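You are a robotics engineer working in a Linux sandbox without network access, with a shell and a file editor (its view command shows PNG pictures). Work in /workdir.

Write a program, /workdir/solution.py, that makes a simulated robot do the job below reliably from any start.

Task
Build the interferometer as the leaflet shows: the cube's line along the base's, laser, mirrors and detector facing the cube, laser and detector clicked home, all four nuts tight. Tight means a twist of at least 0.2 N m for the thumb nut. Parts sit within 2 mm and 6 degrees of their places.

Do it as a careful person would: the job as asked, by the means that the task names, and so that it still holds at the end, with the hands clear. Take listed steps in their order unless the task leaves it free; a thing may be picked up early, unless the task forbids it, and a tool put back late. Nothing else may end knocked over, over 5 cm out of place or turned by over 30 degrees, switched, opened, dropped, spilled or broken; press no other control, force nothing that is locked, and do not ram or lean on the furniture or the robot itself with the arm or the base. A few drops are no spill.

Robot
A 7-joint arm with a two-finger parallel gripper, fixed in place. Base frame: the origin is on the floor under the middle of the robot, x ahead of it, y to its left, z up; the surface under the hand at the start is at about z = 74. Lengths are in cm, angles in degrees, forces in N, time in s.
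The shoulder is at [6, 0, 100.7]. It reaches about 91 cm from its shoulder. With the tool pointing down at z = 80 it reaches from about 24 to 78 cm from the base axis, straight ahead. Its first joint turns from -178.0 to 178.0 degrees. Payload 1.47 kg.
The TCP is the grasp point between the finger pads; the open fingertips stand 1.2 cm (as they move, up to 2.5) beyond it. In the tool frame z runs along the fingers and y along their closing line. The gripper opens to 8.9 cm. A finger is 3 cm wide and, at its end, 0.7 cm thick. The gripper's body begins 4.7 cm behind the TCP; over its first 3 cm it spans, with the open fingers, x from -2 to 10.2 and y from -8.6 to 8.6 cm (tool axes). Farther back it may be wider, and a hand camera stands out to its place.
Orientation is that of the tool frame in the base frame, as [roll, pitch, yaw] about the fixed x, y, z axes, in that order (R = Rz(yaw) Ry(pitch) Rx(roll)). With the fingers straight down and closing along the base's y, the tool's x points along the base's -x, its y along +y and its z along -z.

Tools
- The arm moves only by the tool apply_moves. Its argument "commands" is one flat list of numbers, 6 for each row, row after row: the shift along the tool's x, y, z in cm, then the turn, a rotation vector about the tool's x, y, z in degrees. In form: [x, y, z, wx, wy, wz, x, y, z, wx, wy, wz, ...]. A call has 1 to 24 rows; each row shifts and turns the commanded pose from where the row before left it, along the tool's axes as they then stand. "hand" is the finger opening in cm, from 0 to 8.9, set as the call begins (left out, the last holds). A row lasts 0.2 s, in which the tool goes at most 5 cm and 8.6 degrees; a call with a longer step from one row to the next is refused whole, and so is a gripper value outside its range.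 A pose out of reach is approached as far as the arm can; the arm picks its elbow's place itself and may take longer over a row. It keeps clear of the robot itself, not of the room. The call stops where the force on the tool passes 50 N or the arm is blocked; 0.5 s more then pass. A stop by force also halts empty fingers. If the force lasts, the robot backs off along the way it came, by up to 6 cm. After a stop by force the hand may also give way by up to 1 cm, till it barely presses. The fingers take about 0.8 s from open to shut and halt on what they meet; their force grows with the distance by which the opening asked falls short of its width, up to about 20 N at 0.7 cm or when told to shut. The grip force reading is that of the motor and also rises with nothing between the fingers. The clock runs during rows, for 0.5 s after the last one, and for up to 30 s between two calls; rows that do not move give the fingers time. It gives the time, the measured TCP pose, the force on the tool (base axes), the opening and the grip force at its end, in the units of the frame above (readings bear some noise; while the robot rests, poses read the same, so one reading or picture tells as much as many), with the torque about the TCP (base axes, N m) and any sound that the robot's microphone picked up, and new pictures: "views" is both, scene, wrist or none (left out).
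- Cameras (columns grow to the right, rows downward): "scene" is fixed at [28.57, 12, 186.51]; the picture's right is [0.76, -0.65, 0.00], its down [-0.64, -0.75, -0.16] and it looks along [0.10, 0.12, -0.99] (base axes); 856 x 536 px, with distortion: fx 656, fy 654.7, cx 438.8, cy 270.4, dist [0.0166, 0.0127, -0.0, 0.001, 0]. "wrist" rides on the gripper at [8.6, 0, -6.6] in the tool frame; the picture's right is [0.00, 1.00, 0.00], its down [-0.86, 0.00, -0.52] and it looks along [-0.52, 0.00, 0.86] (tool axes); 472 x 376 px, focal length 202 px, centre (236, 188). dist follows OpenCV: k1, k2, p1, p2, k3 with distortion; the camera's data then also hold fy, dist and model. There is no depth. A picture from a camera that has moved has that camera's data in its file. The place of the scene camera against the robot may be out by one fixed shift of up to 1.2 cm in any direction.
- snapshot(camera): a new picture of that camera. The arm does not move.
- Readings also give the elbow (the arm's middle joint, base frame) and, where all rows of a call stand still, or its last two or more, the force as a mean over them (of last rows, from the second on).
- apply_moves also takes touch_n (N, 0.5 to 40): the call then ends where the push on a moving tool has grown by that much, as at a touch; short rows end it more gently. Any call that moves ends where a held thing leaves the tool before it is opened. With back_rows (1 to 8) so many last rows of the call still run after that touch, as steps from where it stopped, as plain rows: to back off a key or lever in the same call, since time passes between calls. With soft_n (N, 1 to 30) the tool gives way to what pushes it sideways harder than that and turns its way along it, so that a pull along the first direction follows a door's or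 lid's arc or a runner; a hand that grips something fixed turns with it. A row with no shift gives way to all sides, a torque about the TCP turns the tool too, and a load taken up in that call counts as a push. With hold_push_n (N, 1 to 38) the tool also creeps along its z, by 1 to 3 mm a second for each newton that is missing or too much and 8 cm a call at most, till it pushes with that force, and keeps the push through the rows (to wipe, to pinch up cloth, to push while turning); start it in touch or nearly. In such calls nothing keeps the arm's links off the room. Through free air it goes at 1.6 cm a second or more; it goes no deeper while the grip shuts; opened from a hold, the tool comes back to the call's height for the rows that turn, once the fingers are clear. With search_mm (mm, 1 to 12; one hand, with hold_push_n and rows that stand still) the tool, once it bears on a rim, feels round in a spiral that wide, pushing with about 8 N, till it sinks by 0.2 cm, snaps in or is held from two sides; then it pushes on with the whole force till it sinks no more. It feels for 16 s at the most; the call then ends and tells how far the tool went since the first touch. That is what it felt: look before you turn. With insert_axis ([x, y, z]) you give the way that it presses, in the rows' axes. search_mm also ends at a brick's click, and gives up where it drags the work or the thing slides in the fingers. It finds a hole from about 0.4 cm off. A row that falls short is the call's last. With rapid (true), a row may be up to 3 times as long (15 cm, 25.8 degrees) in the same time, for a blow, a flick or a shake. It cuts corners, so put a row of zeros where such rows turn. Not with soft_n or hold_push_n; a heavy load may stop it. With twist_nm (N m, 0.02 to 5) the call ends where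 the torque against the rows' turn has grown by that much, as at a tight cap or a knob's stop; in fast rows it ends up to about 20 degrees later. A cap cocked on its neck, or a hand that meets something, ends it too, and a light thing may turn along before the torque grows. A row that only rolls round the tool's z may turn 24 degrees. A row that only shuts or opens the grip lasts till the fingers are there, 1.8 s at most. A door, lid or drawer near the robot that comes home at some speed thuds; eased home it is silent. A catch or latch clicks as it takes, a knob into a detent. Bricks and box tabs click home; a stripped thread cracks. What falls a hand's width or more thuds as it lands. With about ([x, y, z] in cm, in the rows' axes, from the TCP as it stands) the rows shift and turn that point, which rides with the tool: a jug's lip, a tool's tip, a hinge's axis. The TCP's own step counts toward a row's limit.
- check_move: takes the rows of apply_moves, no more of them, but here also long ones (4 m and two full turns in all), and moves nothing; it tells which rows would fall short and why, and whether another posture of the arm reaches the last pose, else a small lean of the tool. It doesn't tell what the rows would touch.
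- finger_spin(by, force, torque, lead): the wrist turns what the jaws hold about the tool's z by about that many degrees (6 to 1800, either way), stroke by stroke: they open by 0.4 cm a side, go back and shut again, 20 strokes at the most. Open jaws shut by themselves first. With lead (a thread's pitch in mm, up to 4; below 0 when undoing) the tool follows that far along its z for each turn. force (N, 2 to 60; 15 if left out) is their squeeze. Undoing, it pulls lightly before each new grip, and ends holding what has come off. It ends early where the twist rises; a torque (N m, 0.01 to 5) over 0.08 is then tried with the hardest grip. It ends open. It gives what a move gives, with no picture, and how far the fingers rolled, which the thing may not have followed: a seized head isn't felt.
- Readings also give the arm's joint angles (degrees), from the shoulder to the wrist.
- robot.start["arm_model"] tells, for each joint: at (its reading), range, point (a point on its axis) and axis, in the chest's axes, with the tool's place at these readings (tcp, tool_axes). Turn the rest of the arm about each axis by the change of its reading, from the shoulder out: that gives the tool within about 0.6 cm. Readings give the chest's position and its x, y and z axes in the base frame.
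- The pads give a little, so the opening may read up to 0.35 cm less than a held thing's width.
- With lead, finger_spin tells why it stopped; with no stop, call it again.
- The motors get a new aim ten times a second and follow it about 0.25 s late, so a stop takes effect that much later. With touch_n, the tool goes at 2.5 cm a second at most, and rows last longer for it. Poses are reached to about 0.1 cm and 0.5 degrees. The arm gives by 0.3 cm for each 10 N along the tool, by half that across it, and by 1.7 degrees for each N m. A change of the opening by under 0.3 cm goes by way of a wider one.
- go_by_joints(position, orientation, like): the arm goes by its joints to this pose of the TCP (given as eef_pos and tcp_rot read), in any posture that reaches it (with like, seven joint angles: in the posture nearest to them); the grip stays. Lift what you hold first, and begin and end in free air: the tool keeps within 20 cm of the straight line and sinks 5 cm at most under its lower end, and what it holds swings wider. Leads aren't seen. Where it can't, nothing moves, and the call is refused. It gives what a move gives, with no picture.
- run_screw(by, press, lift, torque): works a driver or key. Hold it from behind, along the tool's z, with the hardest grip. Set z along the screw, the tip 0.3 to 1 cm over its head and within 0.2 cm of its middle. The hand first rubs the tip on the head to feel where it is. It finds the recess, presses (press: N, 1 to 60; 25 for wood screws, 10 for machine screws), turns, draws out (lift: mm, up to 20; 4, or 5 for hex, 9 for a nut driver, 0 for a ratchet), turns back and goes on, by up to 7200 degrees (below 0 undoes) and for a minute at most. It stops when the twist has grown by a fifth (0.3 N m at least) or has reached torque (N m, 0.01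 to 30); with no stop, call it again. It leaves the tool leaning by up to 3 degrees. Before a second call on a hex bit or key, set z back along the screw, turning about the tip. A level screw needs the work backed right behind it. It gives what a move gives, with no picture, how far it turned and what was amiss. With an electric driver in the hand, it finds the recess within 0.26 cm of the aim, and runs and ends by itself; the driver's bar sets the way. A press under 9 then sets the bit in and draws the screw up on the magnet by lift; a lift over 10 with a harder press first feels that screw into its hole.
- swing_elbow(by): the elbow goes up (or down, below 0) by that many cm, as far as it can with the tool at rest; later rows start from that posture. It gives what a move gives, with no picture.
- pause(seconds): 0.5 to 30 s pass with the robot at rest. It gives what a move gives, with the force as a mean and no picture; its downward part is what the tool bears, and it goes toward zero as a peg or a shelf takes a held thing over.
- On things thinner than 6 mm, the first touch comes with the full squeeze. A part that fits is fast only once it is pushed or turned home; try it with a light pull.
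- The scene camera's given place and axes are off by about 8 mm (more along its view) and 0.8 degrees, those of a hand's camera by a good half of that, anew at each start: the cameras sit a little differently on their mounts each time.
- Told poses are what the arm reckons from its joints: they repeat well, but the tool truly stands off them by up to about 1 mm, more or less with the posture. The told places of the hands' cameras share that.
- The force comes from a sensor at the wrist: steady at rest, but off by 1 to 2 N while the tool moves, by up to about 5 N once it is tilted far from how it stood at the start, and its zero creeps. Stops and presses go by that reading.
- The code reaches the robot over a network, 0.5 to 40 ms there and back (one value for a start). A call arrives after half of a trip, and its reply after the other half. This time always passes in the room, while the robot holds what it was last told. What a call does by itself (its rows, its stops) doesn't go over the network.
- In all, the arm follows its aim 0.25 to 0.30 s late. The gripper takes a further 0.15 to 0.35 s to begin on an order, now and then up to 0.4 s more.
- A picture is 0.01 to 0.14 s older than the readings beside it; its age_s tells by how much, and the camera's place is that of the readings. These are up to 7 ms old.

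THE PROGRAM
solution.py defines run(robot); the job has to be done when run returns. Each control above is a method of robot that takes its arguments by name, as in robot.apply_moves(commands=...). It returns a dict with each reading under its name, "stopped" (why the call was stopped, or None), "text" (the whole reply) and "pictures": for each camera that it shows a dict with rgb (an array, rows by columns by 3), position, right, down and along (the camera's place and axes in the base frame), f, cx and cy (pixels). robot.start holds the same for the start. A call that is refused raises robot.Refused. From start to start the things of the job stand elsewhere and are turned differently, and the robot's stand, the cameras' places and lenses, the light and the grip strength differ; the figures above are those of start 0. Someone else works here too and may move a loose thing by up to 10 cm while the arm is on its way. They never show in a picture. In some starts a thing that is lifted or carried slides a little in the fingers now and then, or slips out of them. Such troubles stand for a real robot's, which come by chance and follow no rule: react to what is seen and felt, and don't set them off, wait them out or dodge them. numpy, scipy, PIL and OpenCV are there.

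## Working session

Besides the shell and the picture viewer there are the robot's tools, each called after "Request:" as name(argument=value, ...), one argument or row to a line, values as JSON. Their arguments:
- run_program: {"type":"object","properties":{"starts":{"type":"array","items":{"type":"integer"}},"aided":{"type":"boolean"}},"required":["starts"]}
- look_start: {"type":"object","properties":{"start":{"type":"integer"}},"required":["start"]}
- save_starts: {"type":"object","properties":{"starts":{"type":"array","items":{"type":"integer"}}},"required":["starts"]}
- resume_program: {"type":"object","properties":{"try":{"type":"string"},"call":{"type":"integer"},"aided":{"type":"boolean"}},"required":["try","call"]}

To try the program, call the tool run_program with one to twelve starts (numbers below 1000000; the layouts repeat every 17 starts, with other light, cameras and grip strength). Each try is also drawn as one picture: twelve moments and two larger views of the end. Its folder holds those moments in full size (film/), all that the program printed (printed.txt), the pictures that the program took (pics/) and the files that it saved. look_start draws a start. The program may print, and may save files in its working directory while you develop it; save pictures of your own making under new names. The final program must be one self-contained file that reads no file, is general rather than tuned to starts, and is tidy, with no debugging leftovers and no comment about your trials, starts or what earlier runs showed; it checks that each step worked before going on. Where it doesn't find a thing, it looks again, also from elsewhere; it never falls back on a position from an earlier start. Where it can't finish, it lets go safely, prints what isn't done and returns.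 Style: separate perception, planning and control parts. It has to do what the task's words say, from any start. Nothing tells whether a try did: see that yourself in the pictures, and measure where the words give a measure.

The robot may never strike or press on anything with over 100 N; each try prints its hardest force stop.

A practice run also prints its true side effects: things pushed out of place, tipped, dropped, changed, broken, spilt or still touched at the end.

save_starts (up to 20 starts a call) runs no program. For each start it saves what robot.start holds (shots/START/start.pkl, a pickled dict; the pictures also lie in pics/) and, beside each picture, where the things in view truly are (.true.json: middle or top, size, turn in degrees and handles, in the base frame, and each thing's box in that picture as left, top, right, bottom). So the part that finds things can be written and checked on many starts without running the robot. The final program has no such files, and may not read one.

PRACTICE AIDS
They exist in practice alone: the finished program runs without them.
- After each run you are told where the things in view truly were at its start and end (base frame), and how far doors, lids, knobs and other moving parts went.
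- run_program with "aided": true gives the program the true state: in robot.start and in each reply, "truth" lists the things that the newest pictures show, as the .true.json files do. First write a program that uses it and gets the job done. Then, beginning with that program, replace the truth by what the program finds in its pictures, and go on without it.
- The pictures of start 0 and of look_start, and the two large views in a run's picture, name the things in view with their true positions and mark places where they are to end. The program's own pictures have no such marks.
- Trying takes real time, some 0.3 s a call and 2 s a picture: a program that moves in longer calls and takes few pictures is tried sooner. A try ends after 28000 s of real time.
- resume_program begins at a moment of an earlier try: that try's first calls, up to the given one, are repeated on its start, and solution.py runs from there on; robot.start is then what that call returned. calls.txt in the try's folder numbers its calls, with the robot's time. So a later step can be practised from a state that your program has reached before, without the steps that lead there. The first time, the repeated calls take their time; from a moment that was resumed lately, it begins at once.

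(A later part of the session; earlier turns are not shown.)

```bash
cd /workdir && cat src/20_view.py src/22_fit.py
```

```text
# ======================================================================================
# Perception
# ======================================================================================

def log_colour(rgb):
    """Brightness and hue (three numbers that sum to zero) on a log scale."""
    logs = np.log(np.asarray(rgb, np.float32) + 20)
    brightness = logs.mean(-1, keepdims=True)
    return brightness[..., 0], logs - brightness


def likelihood_table(levels=64):
    """Log-likelihood of every colour (axes red, green, blue, flattened) for each material, in the
    shade and in the light."""
    scale = (np.arange(levels) + 0.5) * 256 / levels
    brightness, hue = log_colour(np.stack(np.meshgrid(scale, scale, scale, indexing="ij"), -1).reshape(-1, 3))
    grain = 1.8 / np.exp(brightness)

    def density(stray, colours):
        ramp, tints = log_colour(colours)
        spread = np.hypot(stray, grain)
        off_hue = sum((hue[:, k] - np.interp(brightness, ramp, tints[:, k])) ** 2 for k in range(3)) / spread ** 2
        beyond = (brightness - np.clip(brightness, ramp[0], ramp[-1])) / 0.13
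        return 0.27 / spread ** 2 / (ramp[-1] - ramp[0] + 0.3) * (1 + off_hue / 5) ** -3.5 * np.exp(-beyond ** 2 / 2)

    table = np.zeros((len(MATERIALS), 2, levels ** 3), np.float32)
    for k, (name, entry) in enumerate(MATERIALS.items()):
        if entry:
            stray, side, top = entry
            bounces = [(1, (1, 1, 1))] if name in SURROUNDINGS else BOUNCES
            shade = sum(share * density(stray, np.multiply(side, gain)) for share, gain in bounces)
            light = density(stray, top)
            table[k] = np.log([shade + 0.08 * light + 0.05, light + 0.08 * shade + 0.05])
    return table


LIKELIHOOD = likelihood_table()
ANY_LIGHT = LIKELIHOOD.max(1) - 0.3
ANY_LIGHT[MATERIAL["board"]] = (LIKELIHOOD[MATERIAL["board"]] - [[1.8], [0.3]]).max(0)      # it has little shade


@dataclass
class Optics:
    """What the robot learns about its wrist camera: its true seat and its colour cast."""
    correction: Pose = field(default_factory=Pose)
    balance: np.ndarray = field(default_factory=lambda: np.ones(3))


class View:
    """One picture of the wrist camera, with the tool's pose and opening at that moment."""

    def __init__(self, picture, tool, width, optics):
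        self.rgb = np.ascontiguousarray(picture["rgb"])
        axes = np.array([picture["right"], picture["down"], picture["along"]], float).T
        self.told = Pose(picture["position"], Rotation.from_matrix(axes).as_matrix())
        self.f, self.centre = picture["f"], np.array([picture["cx"], picture["cy"]], float)
        self.tool, self.width, self.optics = tool, width, optics
        self.size = self.rgb.shape[1::-1]

    @property
    def camera(self):
        return self.told @ self.optics.correction

    @cached_property
    def tone(self):
        """The picture without its colour cast, exposed so that the bench top has a set brightness."""
        rgb = self.rgb * self.optics.balance.astype(np.float32)
        red, green, blue = rgb[::4, ::4].reshape(-1, 3).T + 1
        bench = (green > 1.2 * red) & (green < 1.6 * red) & (np.abs(blue / green - 1) < 0.08) & (green > 45)
        return rgb * float(np.clip(115 / np.median(green[bench]), 0.75, 1.35) if bench.mean() > 0.05 else 1)

    @cached_property
    def codes(self):
        """Each pixel's column in the likelihood table."""
        levels = np.clip(self.tone / 4, 0, 63).astype(np.int32)
        return (levels[..., 0] * 64 + levels[..., 1]) * 64 + levels[..., 2]

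    def project(self, points, camera=None):
        local = (camera or self.camera).local(points)
        return self.centre + self.f * local[..., :2] / np.maximum(local[..., 2:], 0.5)

    def rays(self):
        """Every pixel's ray, of unit depth."""
        u, v = np.meshgrid(*[(np.arange(n) - c) / self.f for n, c in zip(self.size, self.centre)])
        return np.dstack([u, v, np.ones_like(u)]) @ self.camera.R.T

    def sample(self, image, points, outside=0):
        uv = self.project(points).astype(np.float32)
        return cv2.remap(image, uv[..., 0], uv[..., 1], cv2.INTER_LINEAR, borderValue=outside)

    def cast(self, solids):
        """Depth and material, pixel by pixel, of the nearest of the solids."""
        camera, rays = self.camera, self.rays()
        depth, material = np.full(rays.shape[:2], np.inf), np.full(rays.shape[:2], MATERIAL["any"])
        for solid in solids:
            corners = solid.corners
            if camera.local(corners)[:, 2].max() < 0.5:
                continue
            pixels = self.project(corners)
            (u0, v0), (u1, v1) = np.clip([pixels.min(0), pixels.max(0) + 2], 0, self.size).astype(int)
            if u1 > u0 and v1 > v0:
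                entry, window = solid.entry(camera.p, rays[v0:v1, u0:u1]), np.s_[v0:v1, u0:u1]
                material[window][entry < depth[window]] = MATERIAL[solid.material]
                depth[window] = np.minimum(depth[window], entry)
        return depth, material

    @cached_property
    def hand_depth(self):
        depth = self.cast([solid.placed(self.tool) for solid in hand_solids(self.width)[:-1]])[0]
        return cv2.erode(np.minimum(depth, 999).astype(np.float32), np.ones((3, 3)))


@dataclass(eq=False)
class Thing:
    kind: Kind
    pose: Pose
    step: int = None            # the leaflet's step that it was built in with
    weight: float = 0.0         # how strongly the pictures speak for it

    @property
    def built_in(self):
        return self.step is not None

    @property
    def solids(self):
        return [solid.placed(self.pose) for solid in self.kind.shape.solids]


class World:
    """What is known of the bench and the things on it."""

    def __init__(self, base_pose):
        self.base = Thing(BASE, base_pose)
        self.things = [self.base]
        self.leads = []             # further guesses at where small things lie
        self.bumps = []             # solids where the fingers met something unseen
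        self.taken = []             # places where something unknown lies, till the bench is mapped again
        self.table = base_pose.p[2] - DECK_HEIGHT
        self.outline = base_pose(flat(-75, 75, -35, 55, 0))[:, :2]

    @property
    def open_steps(self):
        return [step for step in range(len(STEPS)) if all(thing.step != step for thing in self.things)]

    def loose(self, kind):
        return [thing for thing in self.things if thing.kind is kind and not thing.built_in]

    def forget(self, thing):
        self.things = [other for other in self.things if other is not thing]
        self.leads = [other for other in self.leads if other is not thing]

    def ranked(self, kind, goal):
        """Where to look for a thing of that kind: at sure things, on the base or else near the goal first, then at leads."""
        surest = max((thing.weight for thing in self.loose(kind)), default=0)
        things = sorted(self.loose(kind), key=lambda thing: (-min(thing.weight, surest / 2), not self.on_base(thing.pose.p),
                                                             np.linalg.norm(thing.pose.p - goal)))
        return things + sorted((lead for lead in self.leads if lead.kind is kind), key=lambda lead: -lead.weight)

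    def wanted(self, kind):
        """How many of a kind are not built in yet."""
        return sum(STEPS[step][0] is kind for step in self.open_steps)

    def inset(self, points):
        """How far points lie inside the bench top's outline."""
        sides = unit(np.roll(self.outline, -1, axis=0) - self.outline)
        inward = sides[:, ::-1] * (-1, 1)
        return (np.asarray(points)[..., :2] @ inward.T - (self.outline * inward).sum(1)).min(-1)

    def open_to(self, points, margin):
        """Whether points lie that far inside the bench top's outline, and not behind the leaflet."""
        inside = self.inset(points) > margin
        for stand in self.loose(LEAFLET):
            x, y, _ = np.moveaxis(stand.pose.local(points), -1, 0)
            inside &= (np.abs(x) > 30 + margin) | (y < -margin - 1.5)
        return inside

    def support(self, points, without=None):
        """Height of what a small thing at these points would rest on."""
        points = np.asarray(points, float)
        height = np.full(points.shape[:-1], self.table)
        for thing in self.things:
            if thing.kind in (BOARD, TRAY, LID, BASE) and thing is not without:
                for solid in thing.solids[:2 if thing.kind is BASE else 1]:
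                    over = np.all(np.abs(solid.pose.local(points)[..., :2]) < solid.half[:2], axis=-1)
                    height = np.where(over, np.maximum(height, solid.pose.p[2] + solid.half[2]), height)
        return height

    def move_base(self, pose):
        change = level(pose.p, pose.yaw) @ self.base.pose.inv()
        for thing in self.things:
            if thing.built_in:
                thing.pose = change @ thing.pose
        self.base.pose = level(pose.p, pose.yaw)

    def on_base(self, point):
        return bool(np.all(np.abs(self.base.pose.local(point)[:2]) < BASE.half[:2] + 0.5))


class Sight:
    """A view set against what the world already explains; evidence of 100 is a clear yes."""

    def __init__(self, view, world, without=()):
        self.view, self.camera = view, view.camera
        solids = [solid for thing in world.things if thing not in without for solid in thing.solids]
        depth, material = view.cast([solid for solid in solids if solid.material != "pane"])
        rays = view.rays()
        ground = self.camera.p + rays[::2, ::2] * ((world.table - self.camera.p[2]) / np.minimum(rays[::2, ::2, 2:], -1e-3))
        bench = cv2.resize((world.inset(ground) > 0.2).astype(np.uint8), view.size) > 0
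        material = np.where(np.isinf(depth), np.where(bench, MATERIAL["bench"], MATERIAL["floor"]), material)
        self.depth = np.minimum(depth, view.hand_depth).astype(np.float32)
        self.depth[[0, -1]] = self.depth[:, [0, -1]] = 0
        glazed = view.cast([solid for solid in solids if solid.material == "pane"])[0] < depth
        self.background = ANY_LIGHT[MATERIAL["bench"]][view.codes] - 1
        for k, area in [(k, material == k) for k in np.unique(material)] + [(MATERIAL["pane"], glazed)]:
            near = cv2.dilate(area.astype(np.uint8), np.ones((5, 5))) > 0
            self.background[near] = np.maximum(self.background[near], ANY_LIGHT[k][view.codes[near]])
        height = self.camera.p[2] + self.depth * rays[..., 2] - world.base.pose.p[2]
        self.decks = [(material == MATERIAL["steel"]) & ~glazed & (np.abs(height - z) < 0.02) for z in (0, PLATE_TOP)]
        self.on_board, self.planes = material == MATERIAL["board"], {}

    @cached_property
    def blemishes(self):
        """How far pixels of the base's level faces stand out from those round them, as log odds."""
        brightness = log_colour(self.view.tone)[0]
        result = np.zeros_like(brightness)
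        for deck in self.decks:
            weight = inside = cv2.erode(deck.astype(np.float32), np.ones((3, 3)))
            for _ in range(3):
                usual = cv2.blur(brightness * weight, (61, 61)) / (cv2.blur(weight, (61, 61)) + 1e-6)
                contrast = ((brightness - usual) / 0.08) ** 2
                weight = inside / (1 + contrast)
            result += inside * np.interp(contrast, (0, 1, 4), (-0.3, 0, 3))
        return result

    def evidence(self, material):
        """Two pictures, for shade and for light, of how much better the material fits than the background."""
        if material not in self.planes:
            likelihood = LIKELIHOOD[material][:, self.view.codes]
            odds = likelihood - self.background
            if material == MATERIAL["grey"]:        # the base's own colour
                odds += self.blemishes
            floor = np.where(self.on_board & (likelihood > 0.5), 0, -100)      # the board's colour is that of many parts
            planes = np.clip(odds * 20, floor, 120).astype(np.int8)
            planes[:, self.view.hand_depth < 99] = 0
            planes[0] *= material != MATERIAL["silver"]
            self.planes[material] = planes
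        return self.planes[material]

    def stacked(self, materials):
        if materials not in self.planes:
            self.planes[materials] = np.stack([self.evidence(material) for material in materials]).ravel()
        return self.planes[materials]

    def shows(self, point):
        """How much of a small thing at the point is in view, from 0 to 1."""
        u, v = np.round(self.view.project(point)).astype(int)
        depth = self.camera.local(point)[2]
        if not (8 <= u < self.view.size[0] - 8 and 8 <= v < self.view.size[1] - 8 and depth > 3):
            return 0.0
        return float(np.mean(self.depth[v - 8:v + 9:4, u - 8:u + 9:4] > depth - 1.5))

    def worth(self, point):
        """The same, weighted by how large the thing appears."""
        return self.shows(point) / np.sum((point - self.camera.p) ** 2)


def colour_scores(shape, places, turns, sights, count=None):
    """For a batch of poses: the pixels that speak for the shape less those against it, and all its pixels."""
    chosen = np.flatnonzero(shape.materials != MATERIAL["any"])
    share = 1.0
    if count and count < len(chosen):
        share = len(chosen) / count
        chosen = np.random.default_rng(0).choice(chosen, count, replace=False)
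    points, normals = shape.points[chosen].astype(np.float32), shape.normals[chosen].astype(np.float32)
    offsets, areas = (points * normals).sum(1), (shape.areas[chosen] * share).astype(np.float32)
    materials, which = np.unique(shape.materials[chosen], return_inverse=True)
    scores, seen = np.zeros(len(places)), np.zeros(len(places))
    for start, sight in itertools.product(range(0, len(places), 400), sights):
        view, part = sight.view, slice(start, start + 400)
        if sight is sights[0]:
            rows = 2 * which + (turns[part, 2] @ normals.T > 0.55)
        (width, height), (cx, cy) = view.size, view.centre.astype(np.float32) + 0.5
        R = (sight.camera.R.T @ turns[part]).astype(np.float32)
        p = sight.camera.local(places[part]).astype(np.float32)
        x, y, z = [R[:, k] @ points.T + p[:, k:k + 1] for k in range(3)]
        scale = np.float32(view.f) / np.maximum(z, 1)
        pixel = (np.clip(y * scale + cy, 0, height - 1).astype(np.int32) * width
                 + np.clip(x * scale + cx, 0, width - 1).astype(np.int32))
        facing = np.maximum(-np.einsum("nij,ni->nj", R, p) @ normals.T - offsets, 0)
        weight = facing * areas * scale * scale * scale * (sight.depth.ravel()[pixel] > np.maximum(z - 0.6, 1))
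        scores[part] += (weight * sight.stacked(tuple(materials))[pixel + rows * (width * height)]).sum(1) / view.f
        seen[part] += weight @ (areas > 0) / view.f
    return scores / 100, seen


def climb(shape, pose, sights, spread, rounds=8, count=500, axes=np.eye(3)):
    """Improves the pose's colour score by trying ever smaller random changes (three shifts, three turns)."""
    random, spread = np.random.default_rng(1), np.r_[spread[:3], np.radians(spread[3:])]
    for _ in range(rounds):
        twists = random.normal(size=(24, 6)) * spread @ np.kron(np.eye(2), axes).T
        twists = np.vstack([twists, -twists, np.zeros(6)])
        turns = Rotation.from_rotvec(twists[:, 3:]).as_matrix() @ pose.R
        scores = colour_scores(shape, pose.p + twists[:, :3], turns, sights, count)[0]
        best = np.argsort(-scores)[:6]
        weights = np.array([6, 4, 3, 2, 1, 1]) * (scores[best] >= scores[-1])
        pose, spread = pose.nudged(weights @ twists[best] / weights.sum()), spread * 0.8
    return pose


@dataclass
class Match:
    """A pose found for a kind of thing, its colour score, and that score per pixel."""
    kind: Kind
    pose: Pose
    score: float
    quality: float
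    edges: float = 0.0

    @property
    def merit(self):
        """The score, with found edges and the usual way up counting for it."""
        return self.score * (0.5 + self.edges) * (1.06 if self.pose.tilt < 30 else 1)


def rate(kind, pose, sights):
    scores, seen = colour_scores(kind.shape, pose.p[None], pose.R[None], sights)
    return Match(kind, pose, scores[0], scores[0] / (seen[0] + 10))


def resting_turns(kind, step, ups):
    """The ways in which a kind can lie on a level surface, in steps of yaw."""
    turns = []
    for up in ups:
        span = (kind.period or step) if abs(up[2]) > 0.99 else 360
        turns += list(turn(EZ, np.arange(0, span, step)) @ swing(up, EZ))
    return np.array(turns)


def grid_around(point, radius, step):
    steps = np.arange(-round(radius / step), round(radius / step) + 1) * step
    return np.array([(point[0] + x, point[1] + y, 0) for x in steps for y in steps if math.hypot(x, y) <= radius + 1e-6])


def search(kind, spots, sights, cell, yaw_step, keep, count, ups=None):
    """The best resting poses of a kind over the spots (points of the surface that it lies on)."""
    turns = resting_turns(kind, yaw_step, ups or kind.ups)
    places = (spots[None] + np.array([kind.rest_height(R) for R in turns])[:, None, None] * EZ).reshape(-1, 3)
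    turns = np.repeat(turns, len(spots), axis=0)
    (scores, seen), matches = colour_scores(kind.shape, places, turns, sights, count), []
    if kind is WALL:        # it is so thin that even the nearest pose may miss most of it
        scores = (scores - 300) / (seen + 300)
    while len(matches) < keep and np.isfinite(scores).any():
        best = scores.argmax()
        pose = climb(kind.shape, Pose(places[best], turns[best]), sights, np.array([cell, cell, 0, 0, 0, yaw_step]) * 0.6)
        matches.append(rate(kind, pose, sights))
        if kind.period:
            twins = turns[best] @ turn(EZ, np.arange(0, 360, kind.period))
            alike = np.einsum("nij,kij->nk", turns, twins).max(1) > 1 + 2 * math.cos(math.radians(2.5 * yaw_step))
        else:
            along = turns[:, :, 2] @ turns[best][:, 2]
            alike = (np.abs(along) if kind.reversible else along) > math.cos(math.radians(2.5 * yaw_step))
        scores[alike & (np.linalg.norm(places - places[best], axis=1) < 4 * cell)] = -np.inf
    return sorted(matches, key=lambda match: -match.merit)


def best_sights(sights, point, count):
    ranked = sorted(((sight.worth(point), k) for k, sight in enumerate(sights)), reverse=True)
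    return [sights[k] for worth, k in ranked[:count] if worth > 0]


def search_near(kind, point, sights, world, radius=1.0, keep=3):
    spots = grid_around(point, radius, 0.5)
    spots[:, 2] = world.table if kind is LID else world.support(spots)
    return search(kind, spots, sights, 0.5, 6 if kind is LID else 20, keep, 120)


def bench_grid(world, cell, centre=np.zeros(3), radius=np.inf):
    """Points of the bench top round a centre, as a grid along the base's axes."""
    corners = world.base.pose.local(np.c_[world.outline, np.zeros(len(world.outline))])
    middle = world.base.pose.local(centre)
    low, high = np.maximum(corners.min(0) - 2, middle - radius), np.minimum(corners.max(0) + 2, middle + radius)
    x, y = np.meshgrid(*[np.arange(low[k], max(high[k], low[k] + 2), cell) for k in (0, 1)])
    return world.base.pose(np.dstack([x, y, np.full(x.shape, -DECK_HEIGHT)]))


def blobs(material, sights, world, centre, radius, least=0.08):
    """Places where unexplained pixels of a material gather, the strongest first."""
    grid = bench_grid(world, 0.4, centre, radius + 3)
    grid[..., 2] = world.support(grid)
    best = np.zeros(grid.shape[:2], np.float32)
    for height in (0.8, 2.2):
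        total, weight = np.zeros_like(best), np.zeros_like(best)
        for sight in sights:
            points = grid + height * EZ
            free = sight.view.sample(sight.depth, points) > sight.camera.local(points)[..., 2] - 1
            near = free / (np.sum((points - sight.camera.p) ** 2, axis=2) / 900) ** 2
            total += near * sight.view.sample(sight.evidence(MATERIAL[material]).max(0).clip(0).astype(np.float32), points)
            weight += near
        mean = total / (weight + 0.1) / 100
        best = np.maximum(best, cv2.GaussianBlur(mean, (0, 0), 1.3) - cv2.GaussianBlur(mean, (0, 0), 6))
    peaks = (best >= cv2.dilate(best, np.ones((7, 7)))) & (best > least) & world.open_to(grid, -1.5)
    peaks &= np.linalg.norm((grid - centre)[..., :2], axis=2) < radius
    return grid[peaks][np.argsort(-best[peaks])]


def match_edges(view, shape, pose, reach, depth=None):
    """For the shape's visible edge points: the points, the picture's normals, the offsets along them
    to the strongest change of colour nearby, and how strong that is."""
    camera = view.camera
    edges = shape.edges @ pose.R.T
    points = edges[:, 0] + pose.p
    facing = np.einsum("nkj,nj->nk", edges[:, 2:], unit(camera.p - points))
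    shown = np.where(shape.smooth, facing[:, 0] * facing[:, 1] < 0, facing.max(1) > 0.12)
    pixels = view.project(points)
    shown &= np.all((pixels > reach + 2) & (pixels < np.array(view.size) - reach - 3), axis=1)
    if depth is not None:
        u, v = np.round(pixels[shown]).astype(int).T
        shown[shown] = depth[v, u] > camera.local(points[shown])[:, 2] - 0.3
    points, pixels = points[shown], pixels[shown]
    if not len(points):
        return points, pixels, np.zeros(0), np.zeros(0)
    along = unit(view.project(points + 0.05 * edges[shown, 1]) - pixels)
    across = along[:, ::-1] * [1, -1]
    steps = np.arange(-reach - 1, reach + 1.01, 0.5)
    profile = 0
    for aside in (-1, 0, 1):
        uv = ((pixels + aside * along)[:, None] + steps[:, None] * across[:, None]).astype(np.float32)
        profile = profile + cv2.remap(view.tone, uv[..., 0], uv[..., 1], cv2.INTER_CUBIC) / 3
    change = np.linalg.norm(profile[:, 2:] - profile[:, :-2], axis=2)
    before, here, after, steps = change[:, :-2], change[:, 1:-1], change[:, 2:], steps[2:-2]
    peaks = here * (here >= before) * (here >= after) * np.exp(-(steps / reach) ** 2)
    pick = np.arange(len(points)), peaks.argmax(1)
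    bend = np.minimum(before[pick] - 2 * here[pick] + after[pick], -1e-6)
    offsets = steps[pick[1]] + np.clip(0.25 * (before[pick] - after[pick]) / bend, -0.25, 0.25)
    return points, across, offsets, here[pick] * (peaks[pick] > 0)


def fit_edges(shape, pose, sights, slack, axes=np.eye(3), reaches=(3, 2.5, 2, 1.5, 1.5), faint=7.0):
    """Moves the pose till the shape's edges lie on those of the pictures.

    sights are (view, depth of what may hide the shape); slack is how far the pose may stray, three
    shifts and three turns along the given axes. Returns the pose and the share of edges found.
    """
    frame = np.kron(np.eye(2), axes)
    stiffness = frame @ np.diag(1 / np.r_[slack[:3], np.radians(slack[3:])] ** 2) @ frame.T
    strayed, support = np.zeros(6), 0.0
    for reach in reaches:
        rows, offsets, strengths = [], [], []
        for view, depth in sights:
            points, across, offset, strength = match_edges(view, shape, pose, reach, depth)
            camera = view.camera
            local = camera.local(points)
            slope = np.c_[across, -(across * local[:, :2]).sum(1) / local[:, 2]] * view.f / local[:, 2:] @ camera.R.T
            rows.append(np.c_[slope, np.cross(points - pose.p, slope)])
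            offsets.append(offset)
            strengths.append(strength)
        J, offsets, strengths = np.vstack(rows), np.concatenate(offsets), np.concatenate(strengths)
        if len(J) < 8:
            return pose, 0.0
        trust = np.clip((strengths / faint - 0.5) / 1.5, 0, 1)
        step = np.zeros(6)
        for scale in (1, 0.5, 0.3, 0.25):
            weight = trust / (1 + ((offsets - J @ step) / (scale * reach)) ** 2)
            step = np.linalg.solve(J.T * weight @ J + stiffness, J.T * weight @ offsets - stiffness @ strayed)
        pose, strayed = pose.nudged(step), strayed + step
        support = float(np.mean(trust * np.exp(-((offsets - J @ step) / 0.7) ** 2)))
    return pose, support
```

```bash
cd /workdir && cat src/24_base.py src/26_survey.py
```

```text
def spot_base(view, table):
    """How well the pattern of sockets shows in the view (up to 1), and the base's pose there."""
    def detail(image):
        image = image.astype(np.float32)
        return cv2.GaussianBlur(image, (0, 0), 0.8) - cv2.GaussianBlur(image, (0, 0), 3)

    def square(cells):
        steps = np.arange(-cells, cells + 1) * 0.25
        return np.dstack([*np.meshgrid(steps, steps), np.zeros((len(steps),) * 2)])

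    grid = square(200) + (*view.camera.p[:2], table + DECK_HEIGHT)
    grey = np.log(view.rgb.mean(2).astype(np.float32) + 25)
    top = np.clip(detail(view.sample(grey, grid + 0.3 * EZ, float(grey.mean()))), -0.25, 0.25)
    best = -1, None
    for yaw in range(0, 360, 4):
        points = square(40) @ turn(EZ, yaw)
        off_rim = np.min([np.abs(Solid(level(seat.p, seat.yaw), np.r_[kind.half[:2], 99], round=not kind.period)
                                 .distance(points) - 0.2) for kind, seat in SOCKETS], axis=0)
        likeness = cv2.matchTemplate(top, detail(np.clip(off_rim / 0.3, 0, 1)), cv2.TM_CCOEFF_NORMED)
        _, peak, _, (i, j) = cv2.minMaxLoc(likeness)
        if peak > best[0]:
            best = peak, level(grid[j + 40, i + 40], yaw)
    return best


def find_dots(view, base, tolerance):
    """Pixels of those coloured dots of the deck that show whole, each near its expected place."""
    cell, found = 0.06, {}
    steps = np.arange(-round((tolerance + 0.9) / cell), round((tolerance + 0.9) / cell) + 1) * cell
    grid = np.dstack([*np.meshgrid(steps, steps), np.zeros((len(steps),) * 2)])
    for k, (dot, tint) in enumerate(zip(DOTS, log_colour(DOT_COLOURS)[1])):
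        patch = view.sample(view.rgb, base(grid + dot)).astype(np.float32)
        lit = patch.mean(2) > 0.6 * np.percentile(patch.mean(2), 80)
        if not lit.any():
            continue
        hue = log_colour(patch)[1]
        hue -= np.median(hue[lit], axis=0)
        along = hue @ unit(tint)
        match = (along - 1.5 * np.linalg.norm(hue - along[..., None] * unit(tint), axis=2)).astype(np.float32)
        smooth = cv2.GaussianBlur(match, (0, 0), 0.2 / cell)
        smooth[np.linalg.norm(grid, axis=2) > tolerance] = -1
        middle = grid.reshape(-1, 3)[smooth.argmax()]
        if smooth.max() < 0.15 * np.linalg.norm(tint):
            continue
        colour = patch - patch.mean(2, keepdims=True)
        for _ in range(3):
            distance = np.linalg.norm(grid - middle, axis=2)
            core, ring = distance < 0.2, (distance > 0.62) & (distance < 0.8)
            if not ring.any() or not core.any():
                break
            ground = np.median(colour[ring], axis=0)
            full = colour[core].mean(0) - ground
            share = np.clip(((colour - ground) @ full / max(full @ full, 1) - 0.15) / 0.7, 0, 1)
            weight = share * (distance < 0.66)
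            middle = np.tensordot(weight, grid, 2) / max(weight.sum(), 1e-6)
        else:
            spread = np.sqrt(np.linalg.eigvalsh(np.cov(grid[..., :2].reshape(-1, 2).T, aweights=weight.ravel() + 1e-9)))
            if 0.16 < spread[0] and spread[1] < 0.25 and spread[1] < 1.22 * spread[0] and share[ring].mean() < 0.06:
                found[k] = view.project(base(middle + dot))
    return found


def calibrate(views, base, optics):
    """Finds the camera's true seat and the base's pose from the dots in several views."""
    for tolerance in (2.0, 0.8, 0.4):
        seen = [(view, find_dots(view, base, tolerance)) for view in views]
        seen = [(view, dots) for view, dots in seen if dots]
        if sum(len(dots) for _, dots in seen) < 20:
            raise Trouble("too few of the base's dots were seen")

        def misses(x):
            seat, pose = Pose().nudged(x[:6]), level(x[6:9], x[9])
            return np.concatenate([(view.project(pose(DOTS[list(dots)]), view.told @ seat)
                                    - list(dots.values())).ravel() for view, dots in seen] + [x[:3] / 3])

        guess = np.r_[optics.correction.p, Rotation.from_matrix(optics.correction.R).as_rotvec(), base.p, base.yaw]
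        fit = least_squares(misses, least_squares(misses, guess, loss="soft_l1").x, loss="cauchy", f_scale=0.4)
        optics.correction, base = Pose().nudged(fit.x[:6]), level(fit.x[6:9], fit.x[9])
    if np.median(np.abs(fit.fun)) > 0.5:
        raise Trouble("the views of the base disagree")
    return base


def white_balance(views, base_pose):
    """Gains that make the bare corner of the deck grey."""
    points = base_pose(np.array([[(x, y, 0) for x in np.arange(-7, 0, 0.5)] for y in np.arange(-6.5, -3.2, 0.5)]))
    colours = np.array([np.median(view.sample(view.rgb, points).reshape(-1, 3), axis=0) for view in views])
    colours = colours[(colours.min(1) > 90) & (colours.max(1) < 245)]
    return np.median(colours.mean(1, keepdims=True) / colours, axis=0) if len(colours) else np.ones(3)


def bench_outline(views, world):
    """The convex outline of the bench top, as far as the views show it."""
    grid = bench_grid(world, 0.3)
    votes, seen = np.zeros((2,) + grid.shape[:2], np.float32)
    for view in views:
        free = (view.hand_depth > 99).astype(np.float32)
        near = (np.sum((grid - view.camera.p) ** 2, axis=2) / 900) ** -2
        votes += near * view.sample(free * (ANY_LIGHT[MATERIAL["bench"]][view.codes] > 1), grid)
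        seen += near * view.sample(free, grid)
    top = cv2.morphologyEx((votes > 0.5 * seen + 0.02).astype(np.uint8), cv2.MORPH_OPEN, np.ones((5, 5)))
    _, labels, stats, _ = cv2.connectedComponentsWithStats(top)
    large = (stats[labels, cv2.CC_STAT_AREA] > 1000) & (top > 0)
    if not large.any():
        raise Trouble("the bench top was not seen")
    return cv2.approxPolyDP(cv2.convexHull(grid[large][:, :2].astype(np.float32)), 0.25, True)[:, 0].astype(float)


def with_depth(sights):
    return [(sight.view, sight.depth) for sight in sights]


def edge_match(kind, pose, sights, slack, **options):
    """The match that fitting the edges leads to."""
    pose, edges = fit_edges(kind.shape, pose, with_depth(sights), slack, faint=kind.faint, **options)
    return replace(rate(kind, pose, sights), edges=edges)


def find_large(kind, sights, world):
    """The best match for a large thing anywhere on the bench."""
    spots = bench_grid(world, 2.0).reshape(-1, 3)
    x, y = world.base.pose.local(spots)[:, :2].T
    spots = spots[(np.abs(x) < 25) & (y > 10) & (y < 40) if kind is LEAFLET else
                  world.open_to(spots, 4) & (world.support(spots) <= world.table)]
    pose = search(kind, spots, sights, 2.0, 15 if kind in (TRAY, BOARD) else 8, 12, 80)[0].pose
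    pose = climb(kind.shape, pose, sights, np.array([0.4, 0.4, 0, 0, 0, 2]))
    return edge_match(kind, pose, sights, np.array([0.5, 0.5, 0.01, 0.01, 0.01, 2]))


def settle(kind, pose):
    """The pose with the side that is nearly uppermost turned truly up."""
    ups = np.array(kind.ups) @ pose.R.T
    up = ups[ups[:, 2].argmax()] if kind.period else pose.R[:, 2] * np.sign(pose.R[2, 2])
    if not kind.period and abs(pose.R[2, 2]) < 0.7:
        up = unit(EZ - pose.R[:, 2] * pose.R[2, 2])
    return Pose(pose.p, swing(up, EZ) @ pose.R)


def polish(kind, pose, sights):
    """Fits all six degrees of freedom, by colour and then by edges."""
    pose = climb(kind.shape, pose, sights, np.array([0.12, 0.12, 0.12, 7, 7, 5]), rounds=10)
    pose, edges = fit_edges(kind.shape, pose, with_depth(sights), np.array([0.2, 0.2, 0.2, 6, 6, 6]))
    if kind.reversible and pose.tilt > 90:
        pose = pose @ Pose(R=turn(EX, 180))
    resting = settle(kind, pose)
    if resting.gap(pose)[1] < 6:
        resting, support = fit_edges(kind.shape, resting, with_depth(sights), np.array([0.2, 0.2, 0.1, 0.01, 0.01, 6]),
                                     reaches=(2, 1.5, 1.5))
        if support > edges - 0.04:
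            pose, edges = resting, support
    return replace(rate(kind, pose, sights), edges=edges)


def apart(a, b):
    return float(np.linalg.norm((a - b)[:2]))


def candidates(kind, points, sights, world):
    """For each distinct point, the likeliest resting poses of the kind there and the sights that show them."""
    found, done = [], []
    for point in points:
        near = best_sights(sights, np.r_[point[:2], world.support(point) + 1.4], 3)
        if near and all(apart(point, other) > 1.2 for other in done):
            done.append(point)
            options = search_near(kind, point, near, world, keep=2)
            best = options[0]
            if best.quality > 0.03:
                best.edges = fit_edges(kind.shape, best.pose, with_depth(near), np.array([0.2, 0.2, 0.2, 3, 3, 6]))[1]
                found.append((best, near))
    return found


def examine(match, sights, world):
    """The exact pose and posture of a thing that was roughly matched, from close sights."""
    kind = match.kind
    options = search_near(kind, match.pose.p, sights, world, radius=0.5, keep=7)
    options += search(kind, np.array([np.r_[match.pose.p[:2], world.support(match.pose.p) + 0.3]]), sights,
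                      0.5, 20, 2, 120, (EZ,))
    return max((polish(kind, option.pose, sights) for option in options), key=lambda option: option.merit)


def weight_of(match, sights):
    """A match's merit per area of the thing that the sights show, to compare matches from different sights."""
    return match.merit / max(sum(sight.worth(match.pose.p) for sight in sights) * sights[0].view.f ** 2, 1)


def identify(world, views, centre, radius, exact=False):
    """Replaces what is believed about the small loose things near the centre by what the views show."""
    before = [thing for thing in world.things
              if thing.kind in SMALL_KINDS and not thing.built_in and apart(thing.pose.p, centre) < radius]
    world.things = [thing for thing in world.things if thing not in before]
    world.leads = [lead for lead in world.leads if apart(lead.pose.p, centre) > radius / 2]
    sights = [Sight(view, world) for view in views]
    kinds = [kind for kind in SMALL_KINDS if world.wanted(kind)]
    peaks = {tell: blobs(tell, sights, world, centre, radius) for tell in {tell for kind in kinds for tell in kind.tells}}
    rough = []
    for kind in kinds:
        count = 3 if exact else 2 * world.wanted(kind) + 6
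        points = [thing.pose.p for thing in before if thing.kind is kind]
        rough += candidates(kind, points + [point for tell in kind.tells for point in peaks[tell][:count]], sights, world)
    rough.sort(key=lambda entry: -weight_of(*entry))
    while rough:
        rivals = [entry for entry in rough if apart(entry[0].pose.p, rough[0][0].pose.p) < 1.5]
        rough = [entry for entry in rough if not any(entry is rival for rival in rivals)]
        if exact and rivals[0][0].quality > 0.08:
            firsts = {match.kind: (match, near) for match, near in rivals[::-1] if match.merit > 0.4 * rivals[0][0].merit}
            rivals = sorted(((examine(match, near, world), near) for match, near in firsts.values()),
                            key=lambda entry: -weight_of(*entry))
        best = rivals[0][0]
        taken = any(solid.distance(best.pose.p) < 0.1 for thing in world.things for solid in thing.solids
                    if thing.kind is not BASE)
        debug("match", best.kind.name, world.base.pose.local(best.pose.p), f"t{best.pose.tilt:.0f} q{best.quality:.2f} e{best.edges:.2f}",
              f"w{weight_of(*rivals[0]):.2f}", [f"{m.kind.name} {weight_of(m, n):.2f}" for m, n in rivals[1:]], taken)
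        like_shadow = "grey" in best.kind.tells and world.on_base(best.pose.p)
        if not taken and best.quality > 0.12 and best.edges > (0.5 if like_shadow else 0.3 if exact else 0.15):
            pose = best.pose.raised(max(world.table + best.kind.rest_height(best.pose.R) - best.pose.p[2], 0))
            world.things.append(Thing(best.kind, pose, weight=weight_of(*rivals[0])))
            rivals = rivals[1:]
        if not exact:
            world.leads += [Thing(match.kind, match.pose, weight=weight_of(match, near)) for match, near in rivals]
    world.leads += [thing for thing in before if apart(thing.pose.p, centre) > radius / 2
                    and all(apart(thing.pose.p, other.pose.p) > 1.5 for other in world.loose(thing.kind))]


def find_lid(sights, world):
    points = blobs("black", sights, world, world.base.pose.p, np.inf)[:12]
    found = candidates(LID, points, sights, world)
    return max(found, key=lambda entry: weight_of(*entry))[0] if found else None


def map_bench(world, views):
    """Finds all loose things anew, the large ones first so that they explain their own pixels."""
    world.things = [thing for thing in world.things if thing.built_in or thing is world.base]
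    world.leads, world.taken = [], []
    for kind in (TRAY, LEAFLET, BOARD, WALL, LID):
        if kind in (TRAY, LEAFLET, BOARD) or world.wanted(kind):
            sights = [Sight(view, world) for view in views]
            match = find_lid(sights, world) if kind is LID else find_large(kind, sights, world)
            if kind in (WALL, LID) and not (match and match.quality > kind.doubt + 0.15 and match.edges > 0.25):
                spots = bench_grid(world, 1.8).reshape(-1, 3)
                fallen = find_fallen(kind, spots[world.open_to(spots, 2)], sights, world)
                match = fallen if not match or fallen.merit > 1.15 * match.merit else match
            if match and match.quality > kind.doubt:
                world.things.append(Thing(kind, match.pose))
    identify(world, views, world.base.pose.p, np.inf)


def refit(thing, views, world, reach=0.4):
    """The match of a thing that lies as it did, within some reach of where it is believed to be."""
    sights = [Sight(view, world, [thing]) for view in views]
    spin = math.degrees(reach / max(thing.kind.radius, 3))
    pose = climb(thing.kind.shape, thing.pose, sights, np.array([reach / 2, reach / 2, 0, 0, 0, spin / 2]))
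    return edge_match(thing.kind, pose, sights, np.array([0.3, 0.3, 0.01, 0.01, 0.01, 4]))


def still_there(thing, view, world):
    """Whether a view agrees with where a thing is believed to lie; one in which it would be hidden does."""
    if thing.kind in SMALL_KINDS and Sight(view, world, [thing]).shows(thing.pose.p) < 0.5:
        return True
    match = refit(thing, [view], world)
    debug("last look", match.pose.p - thing.pose.p, f"{match.pose.gap(thing.pose)[1]:.1f} q{match.quality:.2f} e{match.edges:.2f}")
    return match.edges > 0.2 and match.quality + match.edges > 0.3 and match.pose.gap(thing.pose)[0] < 0.35


def fit_large(kind, pose, sights, world):
    """The match of the wall or the lid near a pose: flat on the bench unless the pictures speak against that."""
    pose = climb(kind.shape, pose, sights, np.array([0.7, 0.7, 0.7, 5, 5, 4]), rounds=16)
    free = edge_match(kind, pose, sights, np.array([0.5, 0.5, 0.5, 5, 5, 4]), reaches=(6, 4, 3, 2, 1.5, 1.5))
    lying = settle(kind, free.pose)
    lying = lying.raised(world.table + kind.rest_height(lying.R) - lying.p[2])
    lying = edge_match(kind, lying, sights, np.array([0.5, 0.5, 0.01, 0.01, 0.01, 4]))
    return lying if lying.edges > free.edges - 0.07 and lying.quality > free.quality - 0.2 else free


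def find_fallen(kind, spots, sights, world):
    """The best match of the wall or the lid over the spots, however it has come to lie on other things."""
    leans = [np.eye(3)] + [turn(axis, angle) for axis in turn(EZ, np.arange(0, 360, 45)) @ EX for angle in (9, 18, 28, 40)]
    rests = [(R, kind.rest_height(R)) for R in leans] + [(np.eye(3), kind.half[2] + top) for top in (2.5, 4.6, 6.6)]
    spins, scores, poses = turn(EZ, np.arange(0, kind.period, 8)), [], []
    for (lean, height), spin in itertools.product(rests, spins):
        places, R = spots + height * EZ, spin @ lean
        score = np.dot((1, 0.3), colour_scores(kind.shape, places, np.tile(R, (len(places), 1, 1)), sights, 60))
        scores.append(score.max())
        poses.append(Pose(places[score.argmax()], R))
    rough = [rate(kind, climb(kind.shape, poses[k], sights, np.array([0.8, 0.8, 0.8, 5, 5, 4]), 10, 200), sights)
             for k in np.argsort(scores)[-250:]]
    rough.sort(key=lambda match: -match.score)
    return max((fit_large(kind, match.pose, sights, world) for match in rough[:8]), key=lambda match: match.merit)


def examine_large(thing, views, world):
    """The match of the wall or the lid from close by; if it is not where it was, of where it has got to."""
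    kind, sights = thing.kind, [Sight(view, world, [thing]) for view in views]
    options = [refit(thing, views, world, 1.0)]
    if options[0].edges < 0.5 or thing.pose.tilt > 0.5:
        options.append(fit_large(kind, thing.pose, sights, world))
    if max(match.edges for match in options) < 0.45:
        options.append(find_fallen(kind, grid_around(thing.pose.p, 13, 1.3) + world.table * EZ, sights, world))
    debug("large options", [f"e{m.edges:.2f} q{m.quality:.2f} t{m.pose.tilt:.0f}" for m in options])
    return max(options, key=lambda match: match.edges + 0.3 * match.quality - 0.04 * (match.pose.tilt > 0.5))


def track_base(world, views):
    """Follows the base if it has been nudged, and evens out small differences; tells whether it was recognised."""
    solids = [solid for thing in world.things if thing.kind is not LID for solid in thing.solids]
    sights = [(view, np.minimum(view.cast(solids)[0], view.hand_depth)) for view in views]
    last, slack, best = world.base.pose, np.array([0.5, 0.5, 0.002, 0.002, 0.002, 2]), (None, -1)
    for reaches in ((2.5, 2, 1.5, 1.5), (6, 4, 3, 2, 1.5, 1.5), (14, 10, 7, 5, 3, 2, 1.5, 1.5)):
        if best[1] < 0.45:
            fit = fit_edges(BASE.shape, last, sights, slack, reaches=reaches, faint=BASE.faint)
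            best = fit if fit[1] > best[1] + 0.08 else best
    pose, edges = best
    debug("base", last.local(pose.p), f"{wrap(pose.yaw - last.yaw):.2f} e{edges:.2f}")
    if edges > 0.34:
        moved = edges > 0.45 and np.linalg.norm(pose(STUDS) - last(STUDS), axis=1).max() > 0.45
        share = 1 if moved else len(views) / (len(views) + 2.5)
        world.move_base(level(last.p + share * (pose.p - last.p) * (1, 1, 0), last.yaw + share * wrap(pose.yaw - last.yaw)))
    return edges > 0.34


def find_moved_base(world, views):
    """Looks for the base within a hand's breadth of its last place; tells whether it was recognised."""
    last = world.base.pose
    sights = [Sight(view, world, [thing for thing in world.things if thing.built_in] + [world.base]) for view in views]
    spots = grid_around(last.p, 12, 1.0) + last.p[2] * EZ
    yaws = np.arange(-40, 41, 5)
    places, turns = np.tile(spots, (len(yaws), 1)), np.repeat(turn(EZ, yaws) @ last.R, len(spots), axis=0)
    best = colour_scores(BASE.shape, places, turns, sights, 200)[0].argmax()
    world.move_base(climb(BASE.shape, Pose(places[best], turns[best]), sights, np.array([0.6, 0.6, 0, 0, 0, 3])))
    found = track_base(world, views)
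    if not found:
        world.move_base(last)
    return found


def in_seat(thing, goal, views, world):
    """Whether the views show the thing at its goal, and not resting higher or askew."""
    kind, sights = thing.kind, [Sight(view, world, [thing]) for view in views]
    lean = 4 if kind in SMALL_KINDS else 1.5
    fits = [edge_match(kind, goal.raised(height), sights, np.array([0.1, 0.1, 0.15, lean, lean, lean]))
            for height in (0, 0.3, 0.6, 1.0)]
    match = max(fits, key=lambda fit: fit.edges - 0.1 * fit.pose.gap(goal)[0])
    points = np.zeros((1, 3)) if kind in SMALL_KINDS else flat(-9, 9, -7.5, 7.5, 0)
    proud = (match.pose(points) - goal(points))[:, 2].max()
    debug("seated?", kind.name, goal.local(match.pose.p), f"t{match.pose.tilt:.1f} proud {proud:.2f} q{match.quality:.2f}", [f"{fit.edges:.2f}" for fit in fits])
    return (match.edges > 0.33 and match.edges + match.quality > 0.3 and proud < 0.23
            and apart(match.pose.p, goal.p) < 0.33 and match.pose.tilt < 6)


def find_in_hand(thing, expected, view, world):
    """The held thing's pose in the tool's frame, where the picture shows it, and the share of its edges found."""
    kind, axes, sights = thing.kind, view.tool.R, [Sight(view, world, [thing])]
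    slack = np.array([0.15, 0.02, 0.15, 0.3, 3, 2 if kind is LID else 0.3])
    start = view.tool @ expected
    other = climb(kind.shape, start, sights, 2 * slack, axes=axes) if kind in SMALL_KINDS else start.raised(-0.35)
    fits = [fit_edges(kind.shape, pose, with_depth(sights), slack, axes, faint=kind.faint) for pose in (start, other)]
    pose, edges = fits[1] if fits[1][1] > fits[0][1] + 0.08 else fits[0]
    debug("hand", [f"{(p.p - start.p) @ axes} {Rotation.from_matrix(p.R @ start.R.T).as_rotvec(degrees=True) @ axes} {e:.2f}" for p, e in fits])
    return view.tool.inv() @ pose, edges


def follow_in_hand(thing, seen, view, world):
    """The same for a thing that was seen in the fingers before, and may since have slid down or pivoted."""
    kind, axes, sights = thing.kind, view.tool.R, [Sight(view, world, [thing])]
    start, pivot = view.tool @ seen, view.tool(1.2 * EZ)
    slack, step = np.array([0.2, 0.02, 0.2, 0.3, 5, 2 if kind is LID else 0.3]), 10 if kind in SMALL_KINDS else 2.5
    fits = [edge_match(kind, Pose(pivot + R @ (start.p - pivot) - depth * EZ, R @ start.R), sights, slack,
                       axes=axes, reaches=(3, 2, 1.5, 1.5))
            for R in turn(axes[:, 1], step * np.arange(-3, 4)) for depth in (0, 0.35, 0.75, 1.15)]
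    best = max(fits, key=lambda fit: fit.edges + 0.3 * fit.quality - np.dot((0.12, 0.045 / step), fit.pose.gap(start)))
    return view.tool.inv() @ best.pose, best.edges


def sunk_in_hand(thing, seen, view, world):
    """How far the held thing has slid straight down from where it was seen in the tool's frame."""
    start, sights = view.tool @ seen, with_depth([Sight(view, world, [thing])])
    fits = [fit_edges(thing.kind.shape, start.raised(-depth), sights, np.array([0.01, 0.01, 0.3, 0.05, 0.05, 0.05]),
                      reaches=(2, 1.5, 1.5)) for depth in (0, 0.3, 0.6)]
    pose, edges = max(fits, key=lambda fit: fit[1] - 0.15 * fit[0].gap(start)[0])
    return start.p[2] - pose.p[2] if edges > 0.35 else 0.0


def seen_shift(kind, before, after):
    """How far a thing has moved between two poses in the tool's frame, across the camera's line of sight."""
    corners = kind.shape.solids[kind.handles[0]].corners
    if not kind.period:
        corners = np.outer((-1, 1), kind.half[2] * EZ)
    shift, rays = after(corners) - before(corners), unit(before(corners) - CAMERA_SEAT)
    return float(np.linalg.norm(np.cross(shift, rays), axis=1).mean())
```

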